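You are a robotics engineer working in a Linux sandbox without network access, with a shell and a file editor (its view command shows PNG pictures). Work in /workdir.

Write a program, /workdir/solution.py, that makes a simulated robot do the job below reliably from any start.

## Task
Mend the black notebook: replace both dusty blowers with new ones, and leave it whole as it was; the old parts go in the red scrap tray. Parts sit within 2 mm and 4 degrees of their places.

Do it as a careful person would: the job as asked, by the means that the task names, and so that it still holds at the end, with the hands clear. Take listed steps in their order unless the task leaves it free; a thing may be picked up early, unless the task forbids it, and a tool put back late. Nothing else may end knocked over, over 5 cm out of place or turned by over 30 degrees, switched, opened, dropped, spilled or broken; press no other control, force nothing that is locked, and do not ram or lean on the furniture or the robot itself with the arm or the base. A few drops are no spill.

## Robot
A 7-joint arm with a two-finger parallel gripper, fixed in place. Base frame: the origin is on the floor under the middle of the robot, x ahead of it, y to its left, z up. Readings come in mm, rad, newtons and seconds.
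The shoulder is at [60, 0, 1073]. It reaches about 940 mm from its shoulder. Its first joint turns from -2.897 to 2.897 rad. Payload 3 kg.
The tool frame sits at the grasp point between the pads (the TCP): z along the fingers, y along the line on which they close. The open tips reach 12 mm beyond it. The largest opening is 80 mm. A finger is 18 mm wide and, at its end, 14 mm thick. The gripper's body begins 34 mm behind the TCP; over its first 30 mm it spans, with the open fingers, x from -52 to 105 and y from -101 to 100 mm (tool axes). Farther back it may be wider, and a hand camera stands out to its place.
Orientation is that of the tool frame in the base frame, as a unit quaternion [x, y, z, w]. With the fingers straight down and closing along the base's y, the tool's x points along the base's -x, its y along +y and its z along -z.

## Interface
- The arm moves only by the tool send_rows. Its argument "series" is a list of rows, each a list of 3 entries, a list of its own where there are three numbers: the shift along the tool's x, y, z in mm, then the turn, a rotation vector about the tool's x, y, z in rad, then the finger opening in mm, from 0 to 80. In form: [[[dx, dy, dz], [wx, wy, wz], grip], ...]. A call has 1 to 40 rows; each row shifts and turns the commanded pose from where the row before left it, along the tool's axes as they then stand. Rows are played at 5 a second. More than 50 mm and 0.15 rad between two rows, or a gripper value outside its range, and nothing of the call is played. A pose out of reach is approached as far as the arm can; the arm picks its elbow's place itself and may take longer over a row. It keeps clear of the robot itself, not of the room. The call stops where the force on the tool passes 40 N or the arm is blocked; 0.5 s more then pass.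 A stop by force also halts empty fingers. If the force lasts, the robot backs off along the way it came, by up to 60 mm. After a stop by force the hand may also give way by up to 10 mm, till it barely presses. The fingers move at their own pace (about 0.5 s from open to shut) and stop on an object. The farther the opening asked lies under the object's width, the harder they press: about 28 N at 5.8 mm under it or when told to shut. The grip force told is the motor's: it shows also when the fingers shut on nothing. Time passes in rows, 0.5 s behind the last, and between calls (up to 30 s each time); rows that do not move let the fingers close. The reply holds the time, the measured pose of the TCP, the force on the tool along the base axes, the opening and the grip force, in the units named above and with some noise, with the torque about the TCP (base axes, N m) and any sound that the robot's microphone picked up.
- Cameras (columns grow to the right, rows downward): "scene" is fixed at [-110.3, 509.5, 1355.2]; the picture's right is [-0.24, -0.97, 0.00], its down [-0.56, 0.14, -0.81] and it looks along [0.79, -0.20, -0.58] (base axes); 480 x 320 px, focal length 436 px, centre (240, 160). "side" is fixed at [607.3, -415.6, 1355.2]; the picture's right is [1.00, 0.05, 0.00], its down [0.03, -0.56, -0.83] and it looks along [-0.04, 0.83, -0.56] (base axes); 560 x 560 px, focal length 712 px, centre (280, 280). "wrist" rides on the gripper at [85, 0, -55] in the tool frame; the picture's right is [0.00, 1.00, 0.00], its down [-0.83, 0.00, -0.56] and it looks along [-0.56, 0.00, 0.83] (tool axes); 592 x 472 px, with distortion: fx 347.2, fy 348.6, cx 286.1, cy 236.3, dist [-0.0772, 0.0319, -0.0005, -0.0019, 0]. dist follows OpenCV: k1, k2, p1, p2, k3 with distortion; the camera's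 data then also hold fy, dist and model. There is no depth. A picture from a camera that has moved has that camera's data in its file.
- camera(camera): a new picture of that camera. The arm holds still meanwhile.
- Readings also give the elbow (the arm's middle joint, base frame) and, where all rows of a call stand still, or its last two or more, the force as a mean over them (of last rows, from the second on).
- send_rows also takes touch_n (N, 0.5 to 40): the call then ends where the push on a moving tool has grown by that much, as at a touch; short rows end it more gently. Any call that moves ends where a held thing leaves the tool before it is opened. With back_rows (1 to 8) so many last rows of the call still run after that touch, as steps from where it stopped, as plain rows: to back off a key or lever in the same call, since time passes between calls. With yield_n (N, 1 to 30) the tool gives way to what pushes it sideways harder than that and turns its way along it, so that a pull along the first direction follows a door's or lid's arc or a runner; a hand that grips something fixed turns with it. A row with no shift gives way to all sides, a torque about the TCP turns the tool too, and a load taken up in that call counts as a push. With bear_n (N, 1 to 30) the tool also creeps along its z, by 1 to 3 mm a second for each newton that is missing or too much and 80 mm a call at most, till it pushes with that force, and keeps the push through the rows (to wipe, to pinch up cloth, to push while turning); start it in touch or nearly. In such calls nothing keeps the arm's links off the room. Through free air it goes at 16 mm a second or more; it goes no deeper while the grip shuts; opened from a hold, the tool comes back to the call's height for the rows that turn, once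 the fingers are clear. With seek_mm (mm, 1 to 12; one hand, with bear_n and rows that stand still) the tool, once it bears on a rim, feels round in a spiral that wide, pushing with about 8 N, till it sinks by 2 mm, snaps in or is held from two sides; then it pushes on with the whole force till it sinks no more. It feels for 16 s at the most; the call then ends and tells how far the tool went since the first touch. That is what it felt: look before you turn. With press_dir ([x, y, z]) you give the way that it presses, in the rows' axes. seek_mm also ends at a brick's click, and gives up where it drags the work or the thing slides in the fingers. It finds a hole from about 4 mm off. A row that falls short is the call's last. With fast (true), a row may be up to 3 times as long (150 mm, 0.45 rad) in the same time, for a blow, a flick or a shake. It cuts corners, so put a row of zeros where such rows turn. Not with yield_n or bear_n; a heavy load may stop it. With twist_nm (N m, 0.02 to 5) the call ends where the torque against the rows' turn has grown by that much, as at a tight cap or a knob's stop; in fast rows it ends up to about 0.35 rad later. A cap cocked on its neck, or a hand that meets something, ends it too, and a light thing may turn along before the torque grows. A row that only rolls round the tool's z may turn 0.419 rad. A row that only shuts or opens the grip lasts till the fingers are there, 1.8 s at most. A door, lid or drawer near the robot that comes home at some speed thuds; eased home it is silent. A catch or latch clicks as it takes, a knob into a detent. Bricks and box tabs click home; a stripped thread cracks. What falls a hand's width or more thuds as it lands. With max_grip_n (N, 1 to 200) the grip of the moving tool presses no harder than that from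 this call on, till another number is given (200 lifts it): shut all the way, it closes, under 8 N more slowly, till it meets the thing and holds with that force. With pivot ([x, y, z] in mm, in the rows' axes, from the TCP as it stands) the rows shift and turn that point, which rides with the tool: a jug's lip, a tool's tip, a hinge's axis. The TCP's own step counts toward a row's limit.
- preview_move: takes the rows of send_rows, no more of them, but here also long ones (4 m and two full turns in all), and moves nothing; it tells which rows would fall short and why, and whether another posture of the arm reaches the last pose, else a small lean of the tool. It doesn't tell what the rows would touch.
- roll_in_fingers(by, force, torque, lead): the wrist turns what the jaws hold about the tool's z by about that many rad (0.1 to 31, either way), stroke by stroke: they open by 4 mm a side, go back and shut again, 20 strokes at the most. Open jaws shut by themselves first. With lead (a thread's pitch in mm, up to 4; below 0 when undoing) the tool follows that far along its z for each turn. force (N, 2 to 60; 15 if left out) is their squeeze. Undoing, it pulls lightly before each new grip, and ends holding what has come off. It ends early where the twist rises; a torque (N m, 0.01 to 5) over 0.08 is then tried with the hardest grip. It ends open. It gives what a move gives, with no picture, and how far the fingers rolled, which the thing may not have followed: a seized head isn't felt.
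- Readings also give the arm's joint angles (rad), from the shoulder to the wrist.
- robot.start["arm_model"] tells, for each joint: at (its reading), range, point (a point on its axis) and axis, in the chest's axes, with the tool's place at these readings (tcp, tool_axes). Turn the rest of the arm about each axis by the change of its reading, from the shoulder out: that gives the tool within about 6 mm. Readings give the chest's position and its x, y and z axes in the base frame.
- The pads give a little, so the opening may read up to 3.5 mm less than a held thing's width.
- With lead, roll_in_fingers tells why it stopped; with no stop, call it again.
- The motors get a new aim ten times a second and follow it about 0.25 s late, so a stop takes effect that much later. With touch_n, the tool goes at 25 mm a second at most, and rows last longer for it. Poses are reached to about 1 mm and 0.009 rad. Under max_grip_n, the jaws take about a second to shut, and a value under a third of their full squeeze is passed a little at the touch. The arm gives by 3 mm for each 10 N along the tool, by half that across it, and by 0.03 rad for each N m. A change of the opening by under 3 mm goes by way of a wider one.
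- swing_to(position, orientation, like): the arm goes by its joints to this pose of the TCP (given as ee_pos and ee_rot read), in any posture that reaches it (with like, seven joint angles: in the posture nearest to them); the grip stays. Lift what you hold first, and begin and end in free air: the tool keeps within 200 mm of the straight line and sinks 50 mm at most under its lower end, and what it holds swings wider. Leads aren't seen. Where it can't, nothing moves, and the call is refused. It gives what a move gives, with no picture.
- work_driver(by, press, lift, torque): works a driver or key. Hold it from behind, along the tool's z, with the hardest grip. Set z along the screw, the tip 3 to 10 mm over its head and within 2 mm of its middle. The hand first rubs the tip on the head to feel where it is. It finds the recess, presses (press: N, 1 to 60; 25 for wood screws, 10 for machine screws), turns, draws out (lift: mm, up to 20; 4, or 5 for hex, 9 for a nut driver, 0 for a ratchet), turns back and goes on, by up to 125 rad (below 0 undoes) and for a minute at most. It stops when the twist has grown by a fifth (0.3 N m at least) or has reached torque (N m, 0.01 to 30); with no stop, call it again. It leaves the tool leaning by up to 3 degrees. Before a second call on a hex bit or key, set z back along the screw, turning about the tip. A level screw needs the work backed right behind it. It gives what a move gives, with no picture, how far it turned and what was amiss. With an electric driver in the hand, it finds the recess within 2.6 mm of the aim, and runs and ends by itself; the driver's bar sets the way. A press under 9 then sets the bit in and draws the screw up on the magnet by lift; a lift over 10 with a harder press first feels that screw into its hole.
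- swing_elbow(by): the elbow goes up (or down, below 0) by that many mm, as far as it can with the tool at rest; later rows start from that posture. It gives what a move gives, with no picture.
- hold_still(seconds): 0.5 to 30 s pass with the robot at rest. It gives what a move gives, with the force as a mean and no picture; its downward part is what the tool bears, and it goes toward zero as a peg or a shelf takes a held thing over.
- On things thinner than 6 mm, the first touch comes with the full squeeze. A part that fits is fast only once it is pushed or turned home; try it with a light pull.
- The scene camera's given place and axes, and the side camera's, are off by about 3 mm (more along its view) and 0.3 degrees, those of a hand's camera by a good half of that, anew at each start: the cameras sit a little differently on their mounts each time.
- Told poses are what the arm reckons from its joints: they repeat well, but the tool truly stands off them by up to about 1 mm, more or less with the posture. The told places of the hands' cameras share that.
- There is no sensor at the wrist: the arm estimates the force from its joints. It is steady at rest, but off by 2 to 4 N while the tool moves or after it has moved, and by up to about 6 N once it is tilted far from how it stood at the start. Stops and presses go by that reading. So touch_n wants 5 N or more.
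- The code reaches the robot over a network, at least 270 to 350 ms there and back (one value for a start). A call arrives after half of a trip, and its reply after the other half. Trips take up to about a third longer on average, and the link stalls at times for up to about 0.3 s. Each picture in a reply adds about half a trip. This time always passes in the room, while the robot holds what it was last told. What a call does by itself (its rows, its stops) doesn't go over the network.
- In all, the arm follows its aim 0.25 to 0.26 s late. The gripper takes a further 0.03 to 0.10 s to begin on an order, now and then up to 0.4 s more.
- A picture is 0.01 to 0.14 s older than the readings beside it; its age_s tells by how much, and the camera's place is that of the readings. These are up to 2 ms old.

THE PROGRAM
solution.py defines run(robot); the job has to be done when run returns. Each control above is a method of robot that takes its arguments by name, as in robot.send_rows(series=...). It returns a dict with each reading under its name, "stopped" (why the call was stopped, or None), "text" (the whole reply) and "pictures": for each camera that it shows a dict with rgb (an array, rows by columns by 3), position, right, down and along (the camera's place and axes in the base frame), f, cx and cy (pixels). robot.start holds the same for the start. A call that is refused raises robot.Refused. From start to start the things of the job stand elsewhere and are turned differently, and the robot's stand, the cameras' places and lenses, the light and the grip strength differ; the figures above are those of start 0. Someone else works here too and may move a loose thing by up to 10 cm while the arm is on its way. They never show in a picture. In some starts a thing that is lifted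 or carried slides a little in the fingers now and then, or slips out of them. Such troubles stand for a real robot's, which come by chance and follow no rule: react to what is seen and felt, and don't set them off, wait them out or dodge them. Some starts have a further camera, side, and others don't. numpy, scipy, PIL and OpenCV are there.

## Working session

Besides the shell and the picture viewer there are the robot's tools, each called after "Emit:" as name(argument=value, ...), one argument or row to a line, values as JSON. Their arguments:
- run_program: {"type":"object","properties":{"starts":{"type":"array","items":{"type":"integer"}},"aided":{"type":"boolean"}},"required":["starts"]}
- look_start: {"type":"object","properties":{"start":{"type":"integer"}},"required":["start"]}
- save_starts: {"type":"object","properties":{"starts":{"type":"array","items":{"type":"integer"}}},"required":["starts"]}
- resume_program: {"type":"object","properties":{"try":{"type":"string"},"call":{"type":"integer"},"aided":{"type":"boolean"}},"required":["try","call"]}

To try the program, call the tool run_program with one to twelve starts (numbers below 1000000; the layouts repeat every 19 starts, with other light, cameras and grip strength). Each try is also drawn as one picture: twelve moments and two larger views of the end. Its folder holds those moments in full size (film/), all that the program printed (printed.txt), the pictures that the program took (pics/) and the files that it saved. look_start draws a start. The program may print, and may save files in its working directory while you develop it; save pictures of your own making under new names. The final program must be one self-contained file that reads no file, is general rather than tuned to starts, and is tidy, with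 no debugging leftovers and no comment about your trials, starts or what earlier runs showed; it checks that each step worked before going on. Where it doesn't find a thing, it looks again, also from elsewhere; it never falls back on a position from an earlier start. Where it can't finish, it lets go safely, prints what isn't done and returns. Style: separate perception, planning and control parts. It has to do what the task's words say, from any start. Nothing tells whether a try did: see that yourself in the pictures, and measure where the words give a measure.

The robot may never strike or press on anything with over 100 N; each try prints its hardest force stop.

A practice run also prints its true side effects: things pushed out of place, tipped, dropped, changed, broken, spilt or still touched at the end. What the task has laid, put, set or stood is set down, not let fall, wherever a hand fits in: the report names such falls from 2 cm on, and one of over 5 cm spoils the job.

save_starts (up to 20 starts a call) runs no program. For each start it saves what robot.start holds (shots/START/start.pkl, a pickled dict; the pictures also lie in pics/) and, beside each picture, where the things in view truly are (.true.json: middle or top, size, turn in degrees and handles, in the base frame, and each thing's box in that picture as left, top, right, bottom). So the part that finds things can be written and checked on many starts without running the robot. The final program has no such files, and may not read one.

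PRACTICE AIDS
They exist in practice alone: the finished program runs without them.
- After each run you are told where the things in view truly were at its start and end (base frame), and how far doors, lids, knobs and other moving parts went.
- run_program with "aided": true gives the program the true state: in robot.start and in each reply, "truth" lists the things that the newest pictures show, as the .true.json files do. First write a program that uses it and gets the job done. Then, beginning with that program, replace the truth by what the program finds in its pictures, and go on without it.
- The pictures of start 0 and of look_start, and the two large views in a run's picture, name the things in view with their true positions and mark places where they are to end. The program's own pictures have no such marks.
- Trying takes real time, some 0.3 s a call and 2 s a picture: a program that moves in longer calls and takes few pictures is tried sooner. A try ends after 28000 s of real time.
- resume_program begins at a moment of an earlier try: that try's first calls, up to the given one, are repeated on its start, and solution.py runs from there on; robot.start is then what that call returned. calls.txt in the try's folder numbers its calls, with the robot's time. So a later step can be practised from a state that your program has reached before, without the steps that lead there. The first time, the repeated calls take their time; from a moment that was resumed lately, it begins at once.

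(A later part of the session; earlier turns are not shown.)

```bash
cd /workdir; cat src/1_geometry* src/2_things*
```

```text
"""Replaces the two dusty blowers of the black notebook.

The bottom cover and the heat pipe are laid aside, the dusty blowers go into the scrap tray,
the new ones into their seats, and the pipe and the cover go back. Things are found by fitting
models of their edges to the pictures of the wrist camera. Every move of a part is checked by
a new look and repeated from there if it did not work. Lengths are in mm, angles in rad.
"""

from contextlib import suppress
from dataclasses import dataclass, replace
from functools import partial
from itertools import product
from typing import Callable

import cv2
import numpy as np
from scipy import fft
from scipy.ndimage import maximum_filter1d
from scipy.optimize import least_squares
from scipy.spatial.transform import Rotation

# ======================================================================
# Geometry
# ======================================================================


def pose(at=(0, 0, 0), turn=(0, 0, 0)):
    """A 4x4 pose from a position and a rotation vector."""
    T = np.eye(4)
    T[:3, :3] = Rotation.from_rotvec(turn).as_matrix()
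    T[:3, 3] = at
    return T


def level(x, y, z, yaw=0.0):
    return pose((x, y, z), (0, 0, yaw))


def inverse(T):
    out = np.eye(4)
    out[:3, :3] = T[:3, :3].T
    out[:3, 3] = -T[:3, :3].T @ T[:3, 3]
    return out


def apply(T, points):
    return np.asarray(points, float) @ T[:3, :3].T + T[:3, 3]


def turn_of(T):
    return Rotation.from_matrix(T[:3, :3]).as_rotvec()


def quaternion_of(T):
    return Rotation.from_matrix(T[:3, :3]).as_quat()


def offset(A, B):
    """B as seen from A: three shifts and three turns."""
    D = inverse(A) @ B
    return np.r_[D[:3, 3], turn_of(D)]


def distance(A, B):
    return np.linalg.norm(A[:3, 3] - B[:3, 3])


def yaw_of(T):
    return np.arctan2(T[1, 0], T[0, 0])


def tilt_of(T):
    return np.arccos(min(1.0, abs(T[2, 2])))


def flat(T):
    return level(*T[:3, 3], yaw_of(T))


def settled(T):
    """A pose without its tilt, where that is too small to count."""
    return flat(T) if tilt_of(T) < 0.05 else T


def raised(T, by):
    return level(0, 0, by) @ T


def backed(tool, by):
    return tool @ level(0, 0, -by)


def wrap(angle):
    return (angle + np.pi) % (2 * np.pi) - np.pi


def box(x, y, z):
    """An axis-parallel box, as its low and its high corner, from three spans."""
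    return np.sort(np.array([x, y, z], float), axis=1).T


def walls(x, y, thickness, z):
    """The four walls round a rectangle with the outer half sizes x and y."""
    return [wall for side in (-1, 1)
            for wall in (box((-x, x), (side * y, side * (y - thickness)), z),
                         box((side * x, side * (x - thickness)), (-y, y), z))]


def faces(solids, spacing, end):
    """Points over the low (end 0) or the high (end 1) z faces of boxes."""
    points = []
    for solid in solids:
        xs, ys = (np.linspace(a, b, int(np.ceil((b - a) / spacing)) + 1) for a, b in solid.T[:2])
        points += [(x, y, solid[end, 2]) for x in xs for y in ys]
    return np.array(points)


def crossing(starts, rays, solids):
    """How far along its ray each point enters and leaves each box."""
    rays = np.where(np.abs(rays) < 1e-9, 1e-9, rays)[..., None, :]
    low, high = ((solids[None, :, end] - starts[:, None]) / rays for end in (0, 1))
    return np.minimum(low, high).max(axis=2), np.maximum(low, high).min(axis=2)


def widened(solids, by):
    return solids + np.outer((-1, 1), np.ones(3) * by)


def rectangle(x, y):
    return [(x[0], y[0]), (x[1], y[0]), (x[1], y[1]), (x[0], y[1]), (x[0], y[0])]


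def arc(x, y, radius, start=0.0, end=2 * np.pi, pieces=24):
    angles = np.linspace(start, end, pieces + 1)
    return list(zip(x + radius * np.cos(angles), y + radius * np.sin(angles)))


def rounded(x, y, radius):
    path = []
    for k, (sx, sy) in enumerate(((1, 1), (-1, 1), (-1, -1), (1, -1))):
        path += arc(sx * (x - radius), sy * (y - radius), radius,
                    k * np.pi / 2, (k + 1) * np.pi / 2, 5)
    return path + path[:1]


def mirrored(path, sx, sy=1, at=(0, 0)):
    """A mirrored and shifted path that keeps its sense of rotation."""
    return [(at[0] + sx * x, at[1] + sy * y) for x, y in path][::sx * sy]


# ======================================================================
# The things. Each frame lies on the thing's top; as the parts sit in the
# notebook, x runs along its long side and y toward its hinges.
# ======================================================================


class Shape:
    """What a rigid thing looks like: points on its edges, and boxes for its bulk."""

    def __init__(self, solids, spacing, plane=0.0):
        self.solids = np.array(solids)
        self.underside = faces(self.solids, 7.0, 0)
        self.depth = -self.solids[:, 0, 2].min()
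        self.spacing = spacing
        self.plane = plane
        self.points, self.tangents = np.zeros((0, 3)), np.zeros((0, 3))
        self.signs, self.sides = np.zeros(0), np.zeros(0)

    def edge(self, path, z, sign=0, side=0, margin=0.0):
        """Adds a level edge. Its sign is 1 where its left is the brighter side and -1 where the
        darker; its side is 1 where it shows only from its left and -1 only from its right."""
        for a, b in zip(path[:-1], path[1:]):
            a, b = np.r_[a, z], np.r_[b, z]
            length = np.linalg.norm(b - a)
            count = max(1, round((length - 2 * margin) / self.spacing))
            along = margin + (np.arange(count) + 0.5) / count * (length - 2 * margin)
            tangent = (b - a) / length
            self.points = np.vstack([self.points, a + along[:, None] * tangent])
            self.tangents = np.vstack([self.tangents, np.tile(tangent, (count, 1))])
            self.signs = np.r_[self.signs, np.full(count, sign)]
            self.sides = np.r_[self.sides, np.full(count, side)]

    def spread(self, play):
        """The shifts and turns that each move the farthest edge by about play."""
        x, y = np.abs(self.points[:, :2]).max(axis=0)
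        return play / np.array([1, 1, 1, y, x, np.hypot(x, y)])

    def block(self, path, z, sign=0, margin=0.0):
        """Adds the silhouette of an upright block with a counter-clockwise outline."""
        self.edge(path, z[0], sign, -1, margin)
        self.edge(path, z[1], sign, 1, margin)


CORNERS = list(product((-1, 1), (-1, 1)))
BLOWER_SEATS = [level(-98, 42, -6.3), level(98, 42, -6.3)]
PIPE_SEAT = level(0, 42, -3.7)
TRAY_FLOOR = -20.0
BOARD, TABLE = -28.0, -42.0
LEAFLET = np.array([box((-230, 230), (175, 400), (TABLE, 100)),
                    box((-230, 230), (215, 400), (100, 230))])


def cover_shape():
    feet = [box((sx * 96.5, sx * 127.5), (sy * 73, sy * 83), (0, 9)) for sx, sy in CORNERS]
    shape = Shape([box((-141.5, 141.5), (-96.5, 96.5), (-3, 0)),
                   box((-49, 49), (-21.5, 21.5), (0, 9.5)), *feet], spacing=3.0)
    shape.edge(rectangle((-141.5, 141.5), (-96.5, 96.5)), 0, margin=1)
    shape.block(rectangle((-50, 50), (-21.9, 21.9)), (0, 9.5), margin=5)
    for x in range(-42, 43, 7):
        shape.edge(rectangle((x - 1.55, x + 1.55), (-16, 16)), 10.2, margin=1)
    for sx, sy in CORNERS:
        shape.edge(mirrored(rectangle((95.6, 128.3), (72.6, 83.3)), sx, sy), 9.2, margin=3)
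        for y in range(22, 59, 6):
            shape.edge(mirrored(rectangle((70, 110), (y - 1.1, y + 1.1)), sx, sy), 0.2, margin=0.7)
    return shape


def case_shape():
    floor = -17.3
    posts = [(-137.5, -5), (137.5, -12), (0, 92.5), (-42, -92.5),
             *((sx * 137.5, sy * 92.5) for sx, sy in CORNERS)]
    shape = Shape([box((-145, 145), (-100, 100), (-26, floor)), *walls(145, 100, 3, (floor, 0)),
                   box((-131.5, -48.5), (-85.5, -18.5), (floor, -11)),
                   box((-34.7, 124.7), (-85.8, -28.3), (floor, -7)),
                   box((-34, 34), (-17, 11), (floor, -13.6)),
                   *(box((x - 3.8, x + 3.8), (9.2, 13.8), (floor, -14.6)) for x in (-98, 98)),
                   *(box((x - 4.5, x + 4.5), (y - 4.5, y + 4.5), (floor, -3)) for x, y in posts)],
                  spacing=2.5, plane=-16.6)
    outside = rectangle((-145.1, 145.1), (-100.1, 100.1))
    shape.block(outside, (-26, 0.1), sign=-1, margin=2)
    shape.edge(outside, 0.3, sign=1, side=-1, margin=2)
    shape.edge(rectangle((-142.1, 142.1), (-97.1, 97.1)), 0, sign=1, side=-1, margin=12)
    shape.edge(rectangle((-142, 142), (-97, 97)), floor, sign=1, side=1, margin=12)
    shape.block([(64, -20.7), (64, 87), (-64, 87), (-64, -15)], (floor, -16), margin=1)
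    shape.edge(rectangle((-131.6, -48.5), (-85.5, -18.5)), -11, sign=1, margin=1)
    shape.edge(rectangle((-128.2, -52.2), (-40.1, -22.1)), -11, sign=-1, margin=1)
    shape.block(rectangle((-34.8, 124.8), (-85.8, -28.2)), (floor, -7), sign=-1, margin=2)
    shape.block(rectangle((-34.1, 34.1), (-17.1, 11.1)), (-16, -13.6), sign=-1, margin=1)
    shape.edge(rectangle((-11, 11), (33, 51)), -14.3, sign=1, margin=1)
    for x, y in posts:
        shape.edge(arc(x, y, 2.1, pieces=16), -2.5, sign=1)
    bracket = [(29.4, 19.4), (29.4, 29.4), (19.4, 29.4), (19.4, 27.55), (27.55, 27.55),
               (27.55, 19.4), (29.4, 19.4)]
    for seat, (sx, sy) in product(BLOWER_SEATS, CORNERS):
        shape.block(mirrored(bracket, sx, sy, seat[:2, 3]), (floor, -13.7), sign=-1, margin=0.5)
    return shape


def blower_shape():
    shape = Shape([box((-26.7, 26.7), (-11, 26.7), (-11, 0)), box((-22, 22), (-22, 0), (-11, 0)),
                   box((-11, 11), (-26.7, 0), (-11, 0))], spacing=1.5)
    outline = [(27, -11.2), (27, 27), (-27, 27), *arc(-11.2, -11.2, 15.8, np.pi, 1.5 * np.pi, 10),
               *arc(11.2, -11.2, 15.8, 1.5 * np.pi, 2 * np.pi, 10)]
    shape.edge(outline, -0.1)
    shape.edge(outline, -11.1, side=-1)
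    shape.edge(arc(0, -3, 18.9, pieces=64), -0.1, sign=-1)
    shape.edge(arc(0, -3, 9.6, pieces=32), -0.4, sign=1)
    shape.edge(rectangle((-4.1, 4.1), (-26.1, -22.8)), 0, margin=0.5)
    return shape


def pipe_shape():
    tube = [((20, 55), (-3.7, 3.7)), ((55, 67), (-2, 11)), ((67, 79), (6, 20)),
            ((78, 88), (16, 30)), ((84, 94), (28, 42)), ((93, 126), (36.4, 43.8))]
    shape = Shape([box((-20, 20), (-17, 17), (-10.6, -0.2)),
                   *(box((k * 71, k * 124.6), (31.8, 45.2), (-13.5, -2.4)) for k in (-1, 1)),
                   *(box(k * np.array(x), y, (-1.5, 0.3)) for x, y in tube for k in (-1, 1))],
                  spacing=1.5)
    spine = np.array([(22, 0), (55, 0), (79.1, 17.1), (93.2, 40.1), (121, 40.1)])
    for k in (-1, 1):
        shape.block(mirrored([(20, 7), (20, 17), (-20, 17), (-20, 7)], k, k), (-2.1, 0), margin=1)
        shape.block(mirrored([(86, 45.4), (71, 45.4), (71, 31.6), (80, 31.6)], k),
                    (-13.5, -2.3), margin=1)
        shape.edge(mirrored([(98, 31.6), (124.5, 31.6)], k), -2.3, side=1, margin=1)
        for a, b in zip(spine[:-1], spine[1:]):
            half = 3.7 * (b - a)[::-1] * [-1, 1] / np.linalg.norm(b - a)
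            shape.edge(mirrored([a - half, b - half], k), 0.4, margin=2)
            shape.edge(mirrored([b + half, a + half], k), 0.4, margin=2)
    for sx, sy in CORNERS:
        shape.edge(arc(sx * 15, sy * 12, 2.3, pieces=10), 0.7, sign=1)
    return shape


def tray_shape():
    shape = Shape([box((-92, 92), (-59.5, 59.5), (-24, TRAY_FLOOR)),
                   *walls(94.8, 62.3, 2.5, (-24, -0.2))], spacing=3.0)
    shape.edge(rounded(94.8, 62.3, 10), 0, side=1)
    shape.edge(rounded(92.3, 59.9, 8), 0.1)
    return shape


def spots(path, z=0.0):
    return np.array([(x, y, z) for x, y in path], float)


def redness(rgb):
    return (rgb[0] - rgb[1]) / (rgb[0] + rgb[1] + 1)


def red_inside(colour):
    return not redness(colour(spots(rounded(84, 52, 8), TRAY_FLOOR))) < 0.12


def dust(colour):
    """How bright a blower's housing is beside its hub: dust makes the two alike."""
    housing, hub = colour(spots(arc(0, -3, 21.5))), colour(spots(arc(0, -3, 6)))
    return housing.sum() / (hub.sum() + 1)


def marked(colour):
    """Whether a blower's red mark is where it belongs, unless it is hidden."""
    mark = colour(spots((x, -24.5) for x in range(-2, 3)))
    return not redness(mark) < redness(colour(spots(arc(0, -3, 21.5)))) + 0.06


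@dataclass(frozen=True)
class Grip:
    """Where the fingers take hold of a part."""

    heading: float              # of the hand, in the part's frame
    width: float                # of the part between the fingers
    aside: float = 0.0          # of the fingers from the part's middle, along its y


@dataclass(frozen=True)
class Kind:
    """How a kind of thing is recognised, and how it is held."""

    shape: Shape
    cell: float                 # the grain of the search for it
    stand_off: float            # how far above it the tool stands for a good look
    coloured: Callable = lambda colour: True
    turns: float = np.pi        # the range of turns that the search tells apart
    tilts: tuple = ()           # how it may lie after a fall
    grips: tuple = ()
    tips: tuple = ()            # how far below its top the fingers reach: by choice and at most


ENDWISE, CROSSWISE = (0.0, np.pi), (np.pi / 2, -np.pi / 2)
CASE = Kind(case_shape(), 2.0, 140, turns=2 * np.pi)
TRAY = Kind(tray_shape(), 2.0, 140, red_inside)
COVER = Kind(cover_shape(), 2.5, 105, tilts=(0.07, 0.14, 0.21), tips=(-1.3, -1.0),
             grips=tuple(Grip(heading, 44) for heading in ENDWISE))
PIPE = Kind(pipe_shape(), 2.0, 90, tilts=(0.09, 0.18, 0.3, 0.5), tips=(8.3, 8.8),
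            grips=(*(Grip(heading, 34) for heading in ENDWISE),
                   *(Grip(heading, 41, aside) for heading in CROSSWISE for aside in (15, -15))))
BLOWER = Kind(blower_shape(), 1.25, 65, turns=2 * np.pi, tilts=(0.25, 0.5, 0.75), tips=(6.6, 10.2),
              grips=tuple(Grip(heading, 54) for heading in ENDWISE + CROSSWISE))
OLD_BLOWER = replace(BLOWER, coloured=lambda colour: marked(colour) and not dust(colour) < 0.55)
NEW_BLOWER = replace(BLOWER, coloured=lambda colour: marked(colour) and not dust(colour) > 0.8)


class Thing:
    """A thing on the bench: where it was last seen, and the thing that it goes along with."""

    def __init__(self, name, kind):
        self.name, self.kind = name, kind
        self.pose = None
        self.holder = None
        self.lost = False
        self.failed_grasps = []

    @property
    def body(self):
        return self.pose, self.kind.shape.solids


# The hand, in the tool frame.
TIP = 12.0
CAMERA = pose((85, 0, -55), (0, -np.arctan2(85, 125), 0)) @ level(0, 0, 0, np.pi / 2)
HAND_BODY = np.array([box((-35, 35), (-101, 101), (-64, -34)), box((-52, 35), (-50, 50), (-64, -34)),
                      box((35, 105), (-25, 25), (-80, -44))])


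def finger_solids(opening):
    steps = [((-9, 9), (0, 14), (-10, TIP)), ((-9, 9), (4, 20), (-22, -4)),
             ((-10, 10), (1, 27), (-50, -16))]
    return np.array([box(x, side * (opening / 2 + np.array(y)), z)
                     for x, y, z in steps for side in (-1, 1)])
```

```bash
cd /workdir; cat src/4_planning*
```

```text
# ======================================================================
# Planning
# ======================================================================


def hand(frame, at, heading=0.0, lean=0.0):
    """A tool pose with the fingers down into a frame. The camera stands toward the heading;
    lean tips the hand about the line on which the fingers close, camera side up."""
    return frame @ level(*at, heading) @ pose(turn=(np.pi, 0, 0)) @ pose(turn=(0, lean, 0))


class Kinematics:
    """The arm's reach and the travel of its last joint."""

    ARM, WRIST, TOOL = 719.0, 88.0, 207.0
    TWIST_GAP = np.pi / 4

    def __init__(self, start):
        self.shoulder = np.array(start["chest position"]) + 60 * np.array(start["chest axes"][0])

    def radius(self, T):
        return np.linalg.norm(T[:2, 3] - self.shoulder[:2])

    def bearing(self, T):
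        return np.arctan2(*(T[:2, 3] - self.shoulder[:2])[::-1])

    def spare_reach(self, tool):
        flange = tool[:3, 3] - self.TOOL * tool[:3, 2] - self.shoulder
        along = flange @ tool[:3, 2]
        across = np.linalg.norm(flange - along * tool[:3, 2])
        return self.ARM - np.hypot(along, across - self.WRIST)

    def twist(self, tool):
        """How far the hand is turned, from 0 to 2 pi, past the gap in its last joint's travel."""
        return (yaw_of(tool) - self.bearing(tool) - self.TWIST_GAP) % (2 * np.pi)

    def can_reach(self, tool):
        return self.spare_reach(tool) > 12 and abs(self.twist(tool) - np.pi) < np.pi - 0.45

    def swing(self, start, end):
        """The turn about the vertical between two poses, the way round that the joint allows."""
        return self.twist(end) - self.twist(start) + wrap(self.bearing(end) - self.bearing(start))

    def path(self, start, end, step):
        """Poses along a straight line, at most a step and a small turn apart."""
        swing = self.swing(start, end)
        rest = turn_of(inverse(start) @ level(0, 0, 0, -swing) @ end)
        shift = end[:3, 3] - start[:3, 3]
        count = int(np.ceil(max(1e-6, np.linalg.norm(shift) / step,
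                                (abs(swing) + np.linalg.norm(rest)) / 0.13)))
        poses = []
        for t in np.arange(1, count + 1) / count:
            poses.append(level(0, 0, 0, swing * t) @ start @ pose(turn=rest * t))
            poses[-1][:3, 3] = start[:3, 3] + shift * t
        return poses


@dataclass(eq=False)
class Goal:
    """Where a part is to go: a pose in its holder's frame or, with none, in the base frame."""

    place: np.ndarray
    holder: Thing = None

    @property
    def pose(self):
        return self.place if self.holder is None else self.holder.pose @ self.place

    @property
    def is_seat(self):
        return self.holder is not None and self.holder.kind is CASE

    def is_met(self, thing):
        """Whether a part lies in its seat, or anywhere on the floor of the tray."""
        if self.is_seat:
            miss = offset(self.pose, thing.pose)
            return np.linalg.norm(miss[:3]) < 4 and np.linalg.norm(miss[3:]) < 0.09
        if self.holder is not None:
            x, y, z = offset(self.holder.pose, thing.pose)[:3]
            return abs(x) < 70 and abs(y) < 38 and z < TRAY_FLOOR + thing.kind.shape.depth + 4
        return distance(self.pose, thing.pose) < 30


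@dataclass(eq=False)
class Grasp:
    """The tool's pose in a part's frame, and the part's width between the fingers. A part is
    seated only in a plain grasp: on its middle and square to it."""

    place: np.ndarray
    width: float
    plain: bool = True

    @property
    def opening(self):
        return self.width + 7

    def on(self, T):
        return settled(T) @ self.place


@dataclass
class Plan:
    """A grasp of a part, the part's goal, and by how much the hand would be short of room or
    reach."""

    grasp: Grasp
    goal: Goal
    cost: float
    lack: float = 0.0

    @property
    def total(self):
        return self.cost + 0.5 * self.lack


class Planner:
    """Chooses where to look from, how to grip, where to lay things aside and which way to go."""

    LEANS = np.radians([0, -10, 10, -20, 20, -30, 30])
    BODY_POINTS = faces(HAND_BODY, 8.0, 1)

    def __init__(self, scene, kinematics):
        self.scene, self.kinematics = scene, kinematics

    def hand_points(self, opening):
        return np.vstack([self.BODY_POINTS, faces(finger_solids(opening), 3.5, 1)])

    def clearance(self, points, slack, but=None, ground=BOARD):
        """The height of points above all that is under them or less than slack beside them."""
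        bench = self.scene.bench
        least = points[:, 2].min() - bench[2, 3] - ground
        for T, solids in [*self.scene.bodies(but), (bench, LEAFLET)]:
            back = inverse(T)
            enter, leave = crossing(apply(back, points), back[:3, 2],
                                    widened(solids, (slack, slack, 0)))
            least = min(least, -leave[leave > enter].max(initial=-np.inf))
        return least

    def lookouts(self, target, height):
        """Tool poses for a look at a place from a height: with the camera toward the bench's
        front, and then toward its sides."""
        bench, points = self.scene.bench, self.hand_points(80)
        poses = []
        for heading in yaw_of(bench) + np.array([-np.pi / 2, 0, np.pi]):
            above = level(*target[:2, 3], bench[2, 3] + height, heading)
            outward = level(0, 0, 0, self.kinematics.bearing(target))[:3, 0]
            for shift in (0, -30, 30, -60, 60, -100, 100, -150):
                tool = level(*shift * outward) @ hand(above, (max(0, 0.45 * height - 50), 0, 0))
                if (self.kinematics.can_reach(tool) and self.kinematics.radius(tool) > 300
                        and self.clearance(apply(tool, points), 15) > 20):
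                    poses.append(tool)
                    break
        return poses

    def search_round(self, thing):
        """Where to look for a thing, as lookout, middle and span of the search: where it was
        last seen, from ever more sides, and then round that place."""
        was, round_ = thing.pose, []
        for tool in self.lookouts(was, thing.kind.stand_off + 35)[:1]:
            round_.append((tool, was, 110))
        round_ += [(tool, was, 130) for tool in self.lookouts(was, 210)]
        for x, y in ((-130, 0), (130, 0), (0, -110), (-280, 0), (280, 0)):
            beside = level(*self.scene.bench[:3, :2] @ (x, y)) @ was
            round_ += [(tool, beside, 130) for tool in self.lookouts(beside, 170)[:1]]
        return round_

    def calibration_round(self):
        stands = [((0, -20, 140), -np.pi / 2), ((80, -20, 100), -np.pi / 2),
                  ((-80, -20, 100), -np.pi / 2), ((-40, 0, 100), np.pi), ((40, 0, 100), 0)]
        poses = [hand(self.scene.bench, at, heading) for at, heading in stands]
        return [tool for tool in poses if self.kinematics.can_reach(tool)]

    def retreat(self, start, end):
        """Two upright poses in free air, high up, near the robot and away from the mast behind
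        it: with the hand twisted as at the start, and as at the end."""
        bearing = self.kinematics.bearing
        way = level(*self.kinematics.shoulder[:2], self.scene.bench[2, 3], min(bearing(start), 1.6))
        return [hand(way, (400, 0, 230), yaw_of(T) - bearing(T)) for T in (start, end)]

    def route(self, start, end, opening):
        """Stops for the empty hand: a straight line, raised where it comes close to something."""
        points = self.hand_points(opening)
        poses = [start, *self.kinematics.path(start, end, 40)]
        lifts = np.clip([25 - self.clearance(apply(T, points), 12) for T in poses], 0, 100)
        return [*map(raised, poses, maximum_filter1d(lifts, 3)), end]

    def carry(self, start, end, thing, held, width):
        """Stops that take a held part to above its goal: low, so that it cannot fall far, but
        clear of all that is on its way even if it slides down in the fingers."""
        points = np.vstack([self.hand_points(width),
                            apply(held, thing.kind.shape.underside)])
        poses = [start, *self.kinematics.path(start, end, 15)]
        heights = [T[2, 3] + 13 - self.clearance(apply(T, points), 10, thing) for T in poses]
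        heights = np.minimum(maximum_filter1d(heights, 3), self.scene.bench[2, 3] + 80)
        return [raised(T, z - T[2, 3]) for T, z in zip(poses, heights)]

    def grasps(self, thing):
        """The ways to grip a part, each with a cost for a shallow or a one-sided grip and for
        its failures. A leaning hand, which is short of reach, grips the part on its near side."""
        by_choice, at_most = thing.kind.tips
        for grip, lean, less in product(thing.kind.grips, self.LEANS, (0, 2.5)):
            depth = min(by_choice, at_most - 9 * abs(np.sin(lean))) - less
            near = 0 if grip.aside else np.clip(-35 * np.sin(lean), -12, 12)
            place = backed(hand(level(0, grip.aside, 0, grip.heading), (near, 0, -depth), 0, lean), TIP)
            failures = sum(abs(place[:3, 1] @ failed.place[:3, 1]) + np.allclose(place, failed.place)
                           + np.allclose(place[:3, :3], failed.place[:3, :3])
                           for failed in thing.failed_grasps)
            yield (Grasp(place, grip.width, plain=not (grip.aside or lean)),
                   0.12 * (by_choice - depth) + 0.04 * abs(grip.aside) + 0.15 * failures)

    def lack(self, thing, grasp, T):
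        """By how much the open hand is short of reach or of room, with a part at a pose."""
        tool = grasp.on(T)
        if not self.kinematics.can_reach(tool):
            return 100 + max(0, -self.kinematics.spare_reach(tool))
        points = apply(tool, self.hand_points(grasp.opening))
        return (max(0, -self.clearance(points, 1.5, thing, TABLE))
                + max(0, 3 - self.clearance(apply(tool, self.BODY_POINTS), 4.0, thing)))

    def plan(self, thing, goals, origin=None):
        """The best way to take a part to one of the goals, from where it is or from an origin:
        with the hand upright, above all across the fingers, and with little travel."""
        kinematics, origin = self.kinematics, thing.pose if origin is None else origin
        free = [goal for goal in goals if goal.is_seat or self.is_free(thing, goal.pose)] or goals
        plans = []
        for (grasp, cost), goal in product(self.grasps(thing), free):
            ends = grasp.on(origin), grasp.on(goal.pose)
            cost += sum(tilt_of(T) + 2 * abs(T[2, 1]) + 0.05 * abs(kinematics.twist(T) - np.pi)
                        for T in ends)
            cost += 0.15 * abs(kinematics.swing(*ends)) + 0.0005 * distance(*ends)
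            plans.append(Plan(grasp, goal, cost, 20 * (goal.is_seat and not grasp.plain)))
        best = None
        for plan in sorted(plans, key=lambda plan: plan.total):
            if best is not None and plan.total >= best.total:
                break
            plan.lack += sum(self.lack(thing, plan.grasp, T) for T in (origin, plan.goal.pose))
            if best is None or plan.total < best.total:
                best = plan
        return best

    def next_move(self, thing, goals, stands):
        """The plan that takes a part to one of the goals or, where no grip suits both ends, to
        a stand or a parking place at which it can be gripped anew."""
        direct = self.plan(thing, goals)
        if direct.lack < 1:
            return direct
        stages = [stage for stage in [*stands, *self.parking(thing)]
                  if self.is_free(thing, stage.pose) and self.plan(thing, goals, stage.pose).lack < 1]
        detour = self.plan(thing, stages) if stages else direct
        return detour if detour.lack < direct.lack - 1 else direct

    def is_free(self, thing, T, slack=6):
        return self.clearance(apply(T, thing.kind.shape.underside), slack, thing, TABLE) > -2

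    def tray_places(self, thing):
        top = TRAY_FLOOR + thing.kind.shape.depth
        return [Goal(level(x, 0, top, yaw), self.scene.tray)
                for x in (-42, 42) for yaw in ENDWISE + CROSSWISE]

    def parking(self, thing, spared=()):
        """The place on the bare table, near the notebook and well in reach, to lay a part down,
        if there is one; not where one of the spared things, each with a pose, is to lie."""
        scene, shape = self.scene, thing.kind.shape
        cell, (half_x, half_y) = scene.MAP_CELL, scene.MAP_HALF
        y, x = np.mgrid[-half_y:half_y + 1:cell, -half_x:half_x + 1:cell]
        busy = scene.clutter.copy()
        for other, T in [*((other, other.pose) for other in scene.others(thing)), *spared]:
            points = apply(inverse(scene.bench) @ T, other.kind.shape.underside)
            low, high = points.min(axis=0) - 20, points.max(axis=0) + 20
            busy[(x > low[0]) & (x < high[0]) & (y > low[1]) & (y < high[1])] = 1
        options = []
        for yaw in (0, -np.pi / 2):
            points = apply(level(0, 0, 0, yaw), shape.underside)[:, :2]
            middle, size = (points.min(axis=0) + points.max(axis=0)) / 2, np.ptp(points, axis=0)
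            window = tuple(2 * int(side / cell / 2) + 1 for side in size + 24)
            cost = 3000 * cv2.blur(busy, window) + np.abs(x) + 2 * np.abs(y + 40)
            cost = np.where(np.abs(y + 30) <= 60, cost, np.inf)[::2, ::2].ravel()
            places = np.column_stack([x[::2, ::2].ravel(), y[::2, ::2].ravel()]) - middle
            options += [(cost[k], *places[k], yaw) for k in np.argsort(cost)[:600]]
        places = (scene.bench @ level(x, y, TABLE + shape.depth, yaw)
                  for _, x, y, yaw in sorted(options))
        return next(([Goal(T)] for T in places if self.is_handy(T) and self.is_free(thing, T, 25)), [])

    def is_handy(self, T):
        return (self.kinematics.spare_reach(hand(T, (0, 0, 0))) > 30
                and self.kinematics.radius(T) > 320 and abs(self.kinematics.bearing(T)) < 2.3)
```

```bash
cd /workdir; cat src/5_control*
```

```text
# ======================================================================
# Control: the arm
# ======================================================================


class Setback(Exception):
    """A step did not work; it may be tried again after a new look."""


class Arm:
    """Moves the tool to poses in the base frame, and takes the wrist camera's pictures."""

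    STILL = [[0, 0, 0], [0, 0, 0]]

    def __init__(self, robot):
        self.robot = robot
        self.kinematics = Kinematics(robot.start)
        self.mount = np.eye(4)
        self.bias = np.zeros(3)
        self.opening = 80.0
        self.snapped = False
        self.hampered = False
        self.read(robot.start)
        self.aim = self.pose

    def read(self, reply):
        turn = Rotation.from_quat(reply["ee_rot"]).as_rotvec()
        self.pose = pose(reply["ee_pos"] - self.bias, turn)
        self.width, self.joints = reply["grip_width"], reply["joint angles"]
        self.listen(reply)

    def listen(self, reply):
        heard = " ".join(line for line in reply["text"].splitlines() if "heard" in line)
        if "snap" in heard or "pop" in heard:
            self.snapped = heard.rfind("snap") > heard.rfind("pop")

    def view(self):
        """A new picture. Its camera's place also tells best where the tool stands."""
        reply = self.robot.camera(camera="wrist")
        self.listen(reply)
        view = View(reply["pictures"]["wrist"], self.mount, self.width)
        self.bias += 0.3 * (self.pose[:3, 3] - view.tool[:3, 3])
        self.pose = view.tool
        self.aim = self.aim @ pose(*offset(self.aim, view.tool).reshape(2, 3) / 2)
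        return view

    def shift_mount(self, along_tool):
        self.mount = inverse(CAMERA) @ level(0, 0, along_tool) @ CAMERA @ self.mount

    def send(self, steps, end, **options):
        """Plays steps that lead to a pose; True if a touch ended them."""
        try:
            reply = self.robot.send_rows(series=[[*step, self.opening] for step in steps], **options)
        except self.robot.Refused as refusal:
            raise Setback(f"the arm refused a move ({refusal})") from refusal
        self.read(reply)
        stopped = reply["stopped"] or ""
        short = not stopped and distance(self.pose, end) > 15
        self.aim = self.pose if stopped or short else end
        if "left the tool" in stopped:
            raise Setback("a part slipped out of the fingers")
        if short or "blocked" in stopped:
            self.hampered = True
            raise Setback("the arm could not go on")
        if stopped and not options:
            raise Setback("the hand met something on its way")
        return bool(stopped)

    def move(self, *stops, step=45.0, **options):
        """Goes through the stops in straight lines; True if a touch ended the move."""
        poses = [self.aim]
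        for stop in stops:
            if np.linalg.norm(offset(poses[-1], stop) * [1, 1, 1, 100, 100, 100]) > 0.05:
                poses += self.kinematics.path(poses[-1], stop, step)
        for first in range(0, len(poses) - 1, 40):
            run = poses[first:first + 41]
            steps = [offset(a, b).reshape(2, 3).tolist() for a, b in zip(run, run[1:])]
            if self.send(steps, run[-1], **options):
                return True
        return False

    def is_awkward(self):
        """Whether the arm was hampered, or its first and third joints are wound far apart."""
        return self.hampered or abs(self.joints[2]) > 0.7

    def unwind(self):
        """Brings the elbow back over the line from the shoulder to the tool, in free air."""
        q, self.hampered = self.joints, False
        like = [q[0] + q[2], q[1] * np.cos(q[2]), 0, q[3], 0, q[5], q[6]]
        with suppress(self.robot.Refused):
            self.read(self.robot.swing_to(position=(self.aim[:3, 3] + self.bias).tolist(), like=like,
                                          orientation=quaternion_of(self.aim).tolist()))
            self.aim = self.pose

    def set_fingers(self, opening, squeeze=200):
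        self.opening = float(opening)
        self.send([self.STILL] * 3, self.aim, max_grip_n=squeeze)

    def press(self, depth):
        """Aims below where the tool rests, which makes it push, and eases off again."""
        self.move(raised(self.aim, -depth), step=1.0)
        self.move(raised(self.aim, self.pose[2, 3] - self.aim[2, 3]), step=2.0)


# ======================================================================
# Control: looking at things and moving them
# ======================================================================


class Handler:
    """Finds parts and takes them to their goals. What does not work raises a Setback."""

    def __init__(self, arm, scene, planner):
        self.arm, self.scene, self.planner = arm, scene, planner
        self.grasp = None
        self.load = None
        self.held = None

    def travel(self, end, opening):
        stops = self.planner.route(self.arm.aim, end, max(opening, self.arm.opening))
        self.arm.move(stops[0])
        self.arm.opening = float(opening)
        self.arm.move(*stops[1:])

    def look(self, tool, opening=80.0):
        """A picture from a pose, to which the arm comes with its joints unwound."""
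        for _ in range(2):
            if self.arm.is_awkward():
                for stop in self.planner.retreat(self.arm.aim, tool):
                    self.travel(stop, opening)
                self.arm.unwind()
            self.travel(tool, opening)
            if not self.arm.is_awkward():
                break
        return self.arm.view()

    def find(self, thing):
        """Looks for a thing in its holder, where it was, from higher up and from elsewhere."""
        if thing.lost and thing.holder is not None:
            view = self.find(thing.holder)
            if self.scene.follow(view, thing):
                return view
            thing.holder = None
        for tool, around, span in self.planner.search_round(thing):
            with suppress(Setback):
                view = self.look(tool)
                if not thing.lost and self.scene.follow(view, thing):
                    return view
                if self.scene.find(view, thing, around, span):
                    return view
        thing.lost = True
        raise Setback(f"the {thing.name} was not found")

    def confirm(self, view, thing):
        """Measures a thing again, which has to be about where it was."""
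        was = thing.pose
        if not (self.scene.follow(view, thing) or self.scene.follow(view, thing, 5.0)):
            thing.lost = True
        if thing.lost or distance(was, thing.pose) > 12:
            raise Setback(f"the {thing.name} was not where it had been")

    def watch(self, holder=None):
        """Measures how the load sits in the fingers, and where its holder stands."""
        self.check_grip(self.load)
        view = self.arm.view()
        self.load.pose = view.tool @ self.held
        if not view.grazes(self.load.pose):
            self.confirm(view, self.load)
            self.held = inverse(view.tool) @ self.load.pose
        if holder is not None and self.load is not self.scene.cover:
            self.confirm(view, holder)

    def check_grip(self, thing):
        if abs(self.arm.width - self.grasp.width + 0.5) > 4:
            raise Setback(f"the fingers do not hold the {thing.name}")

    def hover(self, thing, grasp):
        """Measures a part from above its grip."""
        tool = raised(grasp.on(thing.pose), thing.kind.stand_off)
        self.confirm(self.look(tool, grasp.opening), thing)

    def close_in(self, thing, grasp):
        """Measures a part again from just above its grip; the tool's pose for that grip."""
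        if self.arm.move(raised(grasp.on(thing.pose), 24), step=10, touch_n=12):
            raise Setback(f"something is in the way to the {thing.name}")
        self.confirm(self.arm.view(), thing)
        return grasp.on(thing.pose)

    def pick(self, thing, grasp):
        """Grips a part, gently at first if it lies aslant, and lifts it a little."""
        arm, tool = self.arm, self.close_in(thing, grasp)
        self.grasp, aslant = grasp, tilt_of(thing.pose) > 0.2
        try:
            if arm.move(backed(tool, 16), tool, step=2.5, touch_n=7):
                if offset(tool, arm.pose)[2] < -3.5:
                    raise Setback(f"the fingers met something at the {thing.name}")
                arm.move(backed(arm.aim, 0.8))
            arm.set_fingers(0, squeeze=10 if aslant else 200)
            self.check_grip(thing)
        except Setback:
            self.draw_back(30)
            raise
        gripped = inverse(arm.pose) @ thing.pose
        self.load, self.held = thing, gripped
        self.scene.detach(thing)
        arm.move(raised(arm.aim, 8), step=2)
        if aslant:
            arm.set_fingers(0)
        self.watch()
        if offset(gripped, self.held)[2] < -3.5:
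            raise Setback(f"the {thing.name} slid in the fingers")

    def tool_for(self, goal, above=0.0, aside=(0, 0)):
        return raised(goal.pose @ level(*aside, 0) @ inverse(self.held), above)

    def put(self, goal):
        """Carries the load to its goal, sets it down, lets it go and sees that it lies there."""
        thing, arm = self.load, self.arm
        stops = self.planner.carry(arm.aim, self.tool_for(goal), thing, self.held, arm.width)
        arm.move(*stops, step=18)
        self.watch(goal.holder)
        end = self.tool_for(goal)
        arm.move(raised(end, max(8, arm.aim[2, 3] - end[2, 3])))
        if goal.is_seat:
            self.seat(goal)
        else:
            self.lower(end[2, 3])
        self.release(thing.kind.stand_off)
        self.confirm(arm.view(), thing)
        if not goal.is_met(thing):
            raise Setback(f"the {thing.name} does not lie where it should")

    def lower(self, height):
        """Goes down till the load rests. A touch above the expected height is tried again."""
        for force in (6, 10):
            aim = self.arm.aim
            self.arm.move(raised(aim, height - 12 - aim[2, 3]), step=1.5, touch_n=force)
            if self.arm.pose[2, 3] < height + 3:
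                break

    def seat(self, goal):
        """Lowers the load into its seat, in a light grip that lets it settle. If it catches on
        the seat's edge, it is lifted and tried a little to the side."""
        arm = self.arm
        arm.snapped = False
        arm.move(self.tool_for(goal, 8), step=4, touch_n=8)
        arm.set_fingers(0, squeeze=12)
        for aside in ((0, 0), (0, -0.5), (0.8, -0.3), (-0.8, -0.3), (0, 0.7), (0, -1.3)):
            self.watch(goal.holder)
            arm.move(*(self.tool_for(goal, above, aside) for above in (7, -6)), step=2, touch_n=7)
            if arm.snapped or arm.pose[2, 3] < self.tool_for(goal, 1.2)[2, 3]:
                return
            arm.move(raised(arm.aim, 6), step=2)
        raise Setback(f"the {self.load.name} did not go into its seat")

    def push_home(self, thing):
        """Presses with both fingertips on a part that lies loose in its seat, till it snaps."""
        arm, tool = self.arm, self.grasp.on(flat(thing.pose))
        arm.set_fingers(self.grasp.width - 14)
        arm.move(raised(tool, 25))
        self.lower(tool[2, 3] + 7)
        for depth in (3, 6):
            if not arm.snapped:
                arm.press(depth)
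        arm.move(raised(arm.aim, 20), step=7)
        if not arm.snapped:
            raise Setback(f"the {thing.name} did not snap into its seat")

    def draw_back(self, rise):
        self.arm.set_fingers(self.grasp.opening)
        self.arm.move(backed(self.arm.aim, 14), step=7)
        self.arm.move(raised(self.arm.aim, rise - 14))

    def release(self, rise):
        """Eases the squeeze before it opens, so that the part does not jump."""
        thing, self.load = self.load, None
        thing.pose = self.arm.pose @ self.held
        with suppress(Setback):
            self.arm.set_fingers(0, squeeze=10)
            self.arm.set_fingers(0, squeeze=3)
        self.draw_back(rise)

    def let_go(self):
        """Sets down what the fingers still hold, right where it is, and lifts the hand clear."""
        thing, arm = self.load, self.arm
        if thing is None:
            return
        thing.lost = True
        with suppress(Setback):
            if arm.width > 2:
                arm.set_fingers(0)
            if arm.width > 2:
                lowest = apply(arm.pose @ self.held, thing.kind.shape.underside)[:, 2].min()
                self.lower(arm.pose[2, 3] - max(0, lowest - self.scene.bench[2, 3] - TABLE))
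        if arm.width > 2:
            self.release(40)
        else:
            self.load, thing.pose = None, arm.pose @ self.held
            arm.move(raised(arm.aim, 40), step=10)

    def bring(self, thing, goals, stands=()):
        """Takes a part to one of the goals, if need be by way of a place to grip it anew."""
        for lost in (goals[0].holder, thing):
            if lost is not None and lost.lost:
                self.find(lost)
        for _ in range(2):
            plan = self.fetch(thing, partial(self.planner.next_move, thing, goals, stands))
            self.put(plan.goal)
            if plan.goal.is_seat and not self.arm.snapped:
                self.push_home(thing)
            if plan.goal in goals:
                thing.holder = plan.goal.holder
                return
        raise Setback(f"no grip of the {thing.name} suits its goal")

    def fetch(self, thing, make_plan):
        """Picks a part up by a plan, which is made anew if a close look speaks against it."""
        plan = make_plan()
        try:
            self.hover(thing, plan.grasp)
            if self.planner.lack(thing, plan.grasp, thing.pose) > 0.5:
                plan = make_plan()
                self.hover(thing, plan.grasp)
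            self.pick(thing, plan.grasp)
        except Setback:
            thing.failed_grasps.append(plan.grasp)
            raise
        thing.failed_grasps = []
        return plan


# ======================================================================
# Control: the job
# ======================================================================


class Job:
    """The steps of the repair. Each can be begun again after a setback."""

    TRIES = 10

    def __init__(self, robot):
        self.robot = robot
        self.arm, self.scene = Arm(robot), Scene()
        self.planner = Planner(self.scene, self.arm.kinematics)
        self.handler = Handler(self.arm, self.scene, self.planner)
        self.stands = []
        self.parks = {}
        self.cover_seat = None

    def steps(self):
        return [("find the notebook", self.find_notebook),
                ("find the tray and the new blowers", self.survey),
                ("take the cover off", partial(self.lay_aside, self.scene.cover)),
                ("look into the notebook", self.look_inside),
                ("take the heat pipe out", partial(self.lay_aside, self.scene.pipe)),
                ("scrap the first dusty blower", partial(self.scrap, 0)),
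                ("scrap the second dusty blower", partial(self.scrap, 1)),
                ("fit the first new blower", partial(self.fit_blower, 0)),
                ("fit the second new blower", partial(self.fit_blower, 1)),
                ("put the heat pipe back", self.fit_pipe),
                ("put the cover back", self.fit_cover),
                ("check the scrap tray", self.check_tray)]

    def insist(self, step):
        for tries_left in reversed(range(self.TRIES)):
            try:
                return step()
            except Setback:
                with suppress(Setback):
                    self.handler.let_go()
                if not tries_left:
                    raise

    def find_notebook(self):
        """Looks at the likely places in the fixed cameras' pictures, then all round the robot."""
        kinematics = self.arm.kinematics
        plane = level(*kinematics.shoulder[:2], 755)
        places = [place for name, picture in self.robot.start["pictures"].items() if name != "wrist"
                  for place in dark_on_blue(View(picture), plane, 900)[:1]]
        places += [plane @ level(0, 0, 0, way) @ level(550, 0, 0) for way in np.arange(-3, 4) * 0.5]
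        self.arm.move(raised(self.arm.aim, max(0, 1050 - self.arm.aim[2, 3])))
        for place in places:
            radius = np.clip(kinematics.radius(place) - 70, 330, 700)
            self.arm.move(hand(plane @ level(0, 0, 0, kinematics.bearing(place)), (radius, 0, 295), np.pi))
            T = search(self.arm.view(), COVER, place, np.arange(725, 801, 15), 170)
            if T is not None:
                faces_robot = apply(inverse(T), kinematics.shoulder)[1] > 0
                self.scene.set_bench(flat(T) @ level(0, 0, 0, np.pi * faces_robot))
                return self.calibrate()
        raise Setback("the notebook was not found")

    def calibrate(self):
        """Finds how the wrist camera sits from views of the cover and a touch of its plate."""
        arm, scene, cover = self.arm, self.scene, self.scene.cover
        views, poses, T = [], [], cover.pose
        for tool in self.planner.calibration_round():
            views.append(self.handler.look(tool))
            T = fit(views[-1], COVER.shape, flat(T), (4, 4, 4, 0.006, 0.006, 0.012))
            if likeness(views[-1], COVER.shape, T) < LIKE_ENOUGH:
                raise Setback("the cover was not where it had been")
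            poses.append(T)
        mount, place, misfit = solve_mount(views, poses)
        if misfit > 2.5:
            raise Setback("the views of the cover do not agree")
        arm.mount = mount
        scene.set_bench(place)
        on_plate = Grasp(hand(np.eye(4), (0, 0, TIP)), COVER.grips[0].width)
        self.handler.hover(cover, on_plate)
        tool = self.handler.close_in(cover, on_plate)
        self.handler.lower(tool[2, 3] + 2)
        self.handler.confirm(arm.view(), cover)
        gap = apply(inverse(cover.pose) @ arm.pose, (0, 0, TIP))
        arm.move(raised(arm.aim, 20), step=7)
        if np.linalg.norm(gap[:2]) > 4 or abs(gap[2]) > 9:
            raise Setback("the fingers did not touch the cover's plate")
        arm.shift_mount(-gap[2])
        scene.set_bench(raised(place, gap[2]))

    def survey(self):
        """Maps the table on both sides of the notebook, and finds the tray and the new blowers."""
        scene = self.scene
        wanted = [scene.tray, *scene.new]
        for count, (x, y) in enumerate([(-380, -45), (300, -45), (300, 40), (420, -45), (200, -45)]):
            if count > 1 and all(thing.pose is not None for thing in wanted):
                break
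            place = scene.bench @ level(x, y, 0)
            for tool in self.planner.lookouts(place, 230)[:1]:
                view = self.handler.look(tool)
                scene.map_clutter(view)
                for thing in wanted:
                    if thing.pose is None:
                        scene.find(view, thing, place, 170)
        for thing in wanted:
            if thing.pose is None:
                raise Setback(f"a {thing.name} was not found")
        scene.new.sort(key=lambda blower: self.arm.kinematics.radius(blower.pose))
        self.stands = [Goal(flat(blower.pose)) for blower in scene.new]
        for thing in (scene.pipe, scene.cover):
            self.park_for(thing)

    def park_for(self, thing):
        """The place kept for a part on the table; a new one if something else has taken it."""
        if thing not in self.parks or not self.planner.is_free(thing, self.parks[thing].pose, 15):
            spared = [(other, goal.pose) for other, goal in self.parks.items() if other is not thing]
            goals = self.planner.parking(thing, spared)
            if not goals:
                raise Setback(f"there is no room for the {thing.name}")
            self.parks[thing] = goals[0]
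        return self.parks[thing]

    def lay_aside(self, thing):
        if thing.lost:
            self.handler.find(thing)
        self.handler.bring(thing, [self.park_for(thing)])

    def look_inside(self):
        scene = self.scene
        scene.case.lost = True
        self.handler.find(scene.case)
        half_turned = abs(offset(scene.bench, scene.case.pose)[5]) > np.pi / 2
        self.cover_seat = Goal(level(0, 0, 0, np.pi * half_turned), scene.case)
        for thing, seat in zip([scene.pipe, *scene.old], [PIPE_SEAT, *BLOWER_SEATS]):
            thing.pose, thing.holder = scene.case.pose @ seat, scene.case

    def scrap(self, index):
        blower = self.scene.old[index]
        self.handler.bring(blower, self.planner.tray_places(blower))

    def fit_blower(self, index):
        seat = Goal(BLOWER_SEATS[index], self.scene.case)
        self.handler.bring(self.scene.new[index], [seat], self.stands)

    def fit_pipe(self):
        self.handler.bring(self.scene.pipe, [Goal(PIPE_SEAT, self.scene.case)])

    def fit_cover(self):
        """The held cover hides the notebook, which is therefore measured just before."""
        scene, handler = self.scene, self.handler
        if scene.cover.lost:
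            handler.find(scene.cover)
        if distance(scene.cover.pose, scene.case.pose) < 200:
            self.lay_aside(scene.cover)
        handler.find(scene.case)
        handler.confirm(handler.look(hand(self.cover_seat.pose, (30, 0, 90))), scene.case)
        handler.bring(scene.cover, [self.cover_seat])

    def check_tray(self):
        scene = self.scene
        view = self.handler.find(scene.tray)
        for index, blower in enumerate(scene.old):
            if not scene.follow(view, blower, 4.0):
                self.handler.find(blower)
            if not self.planner.tray_places(blower)[0].is_met(blower):
                self.scrap(index)

    def withdraw(self):
        with suppress(Setback):
            self.handler.let_go()
        with suppress(Setback):
            if self.scene.bench is not None:
                rise = self.scene.bench[2, 3] + 200 - self.arm.aim[2, 3]
                self.arm.move(raised(self.arm.aim, max(0, rise)))


def run(robot):
    job = Job(robot)
    steps = job.steps()
    try:
        while steps:
            job.insist(steps[0][1])
            steps.pop(0)
    except Setback as setback:
        print(f"Stopped: {setback}. Not done: {'; '.join(name for name, _ in steps)}.")
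    job.withdraw()
```

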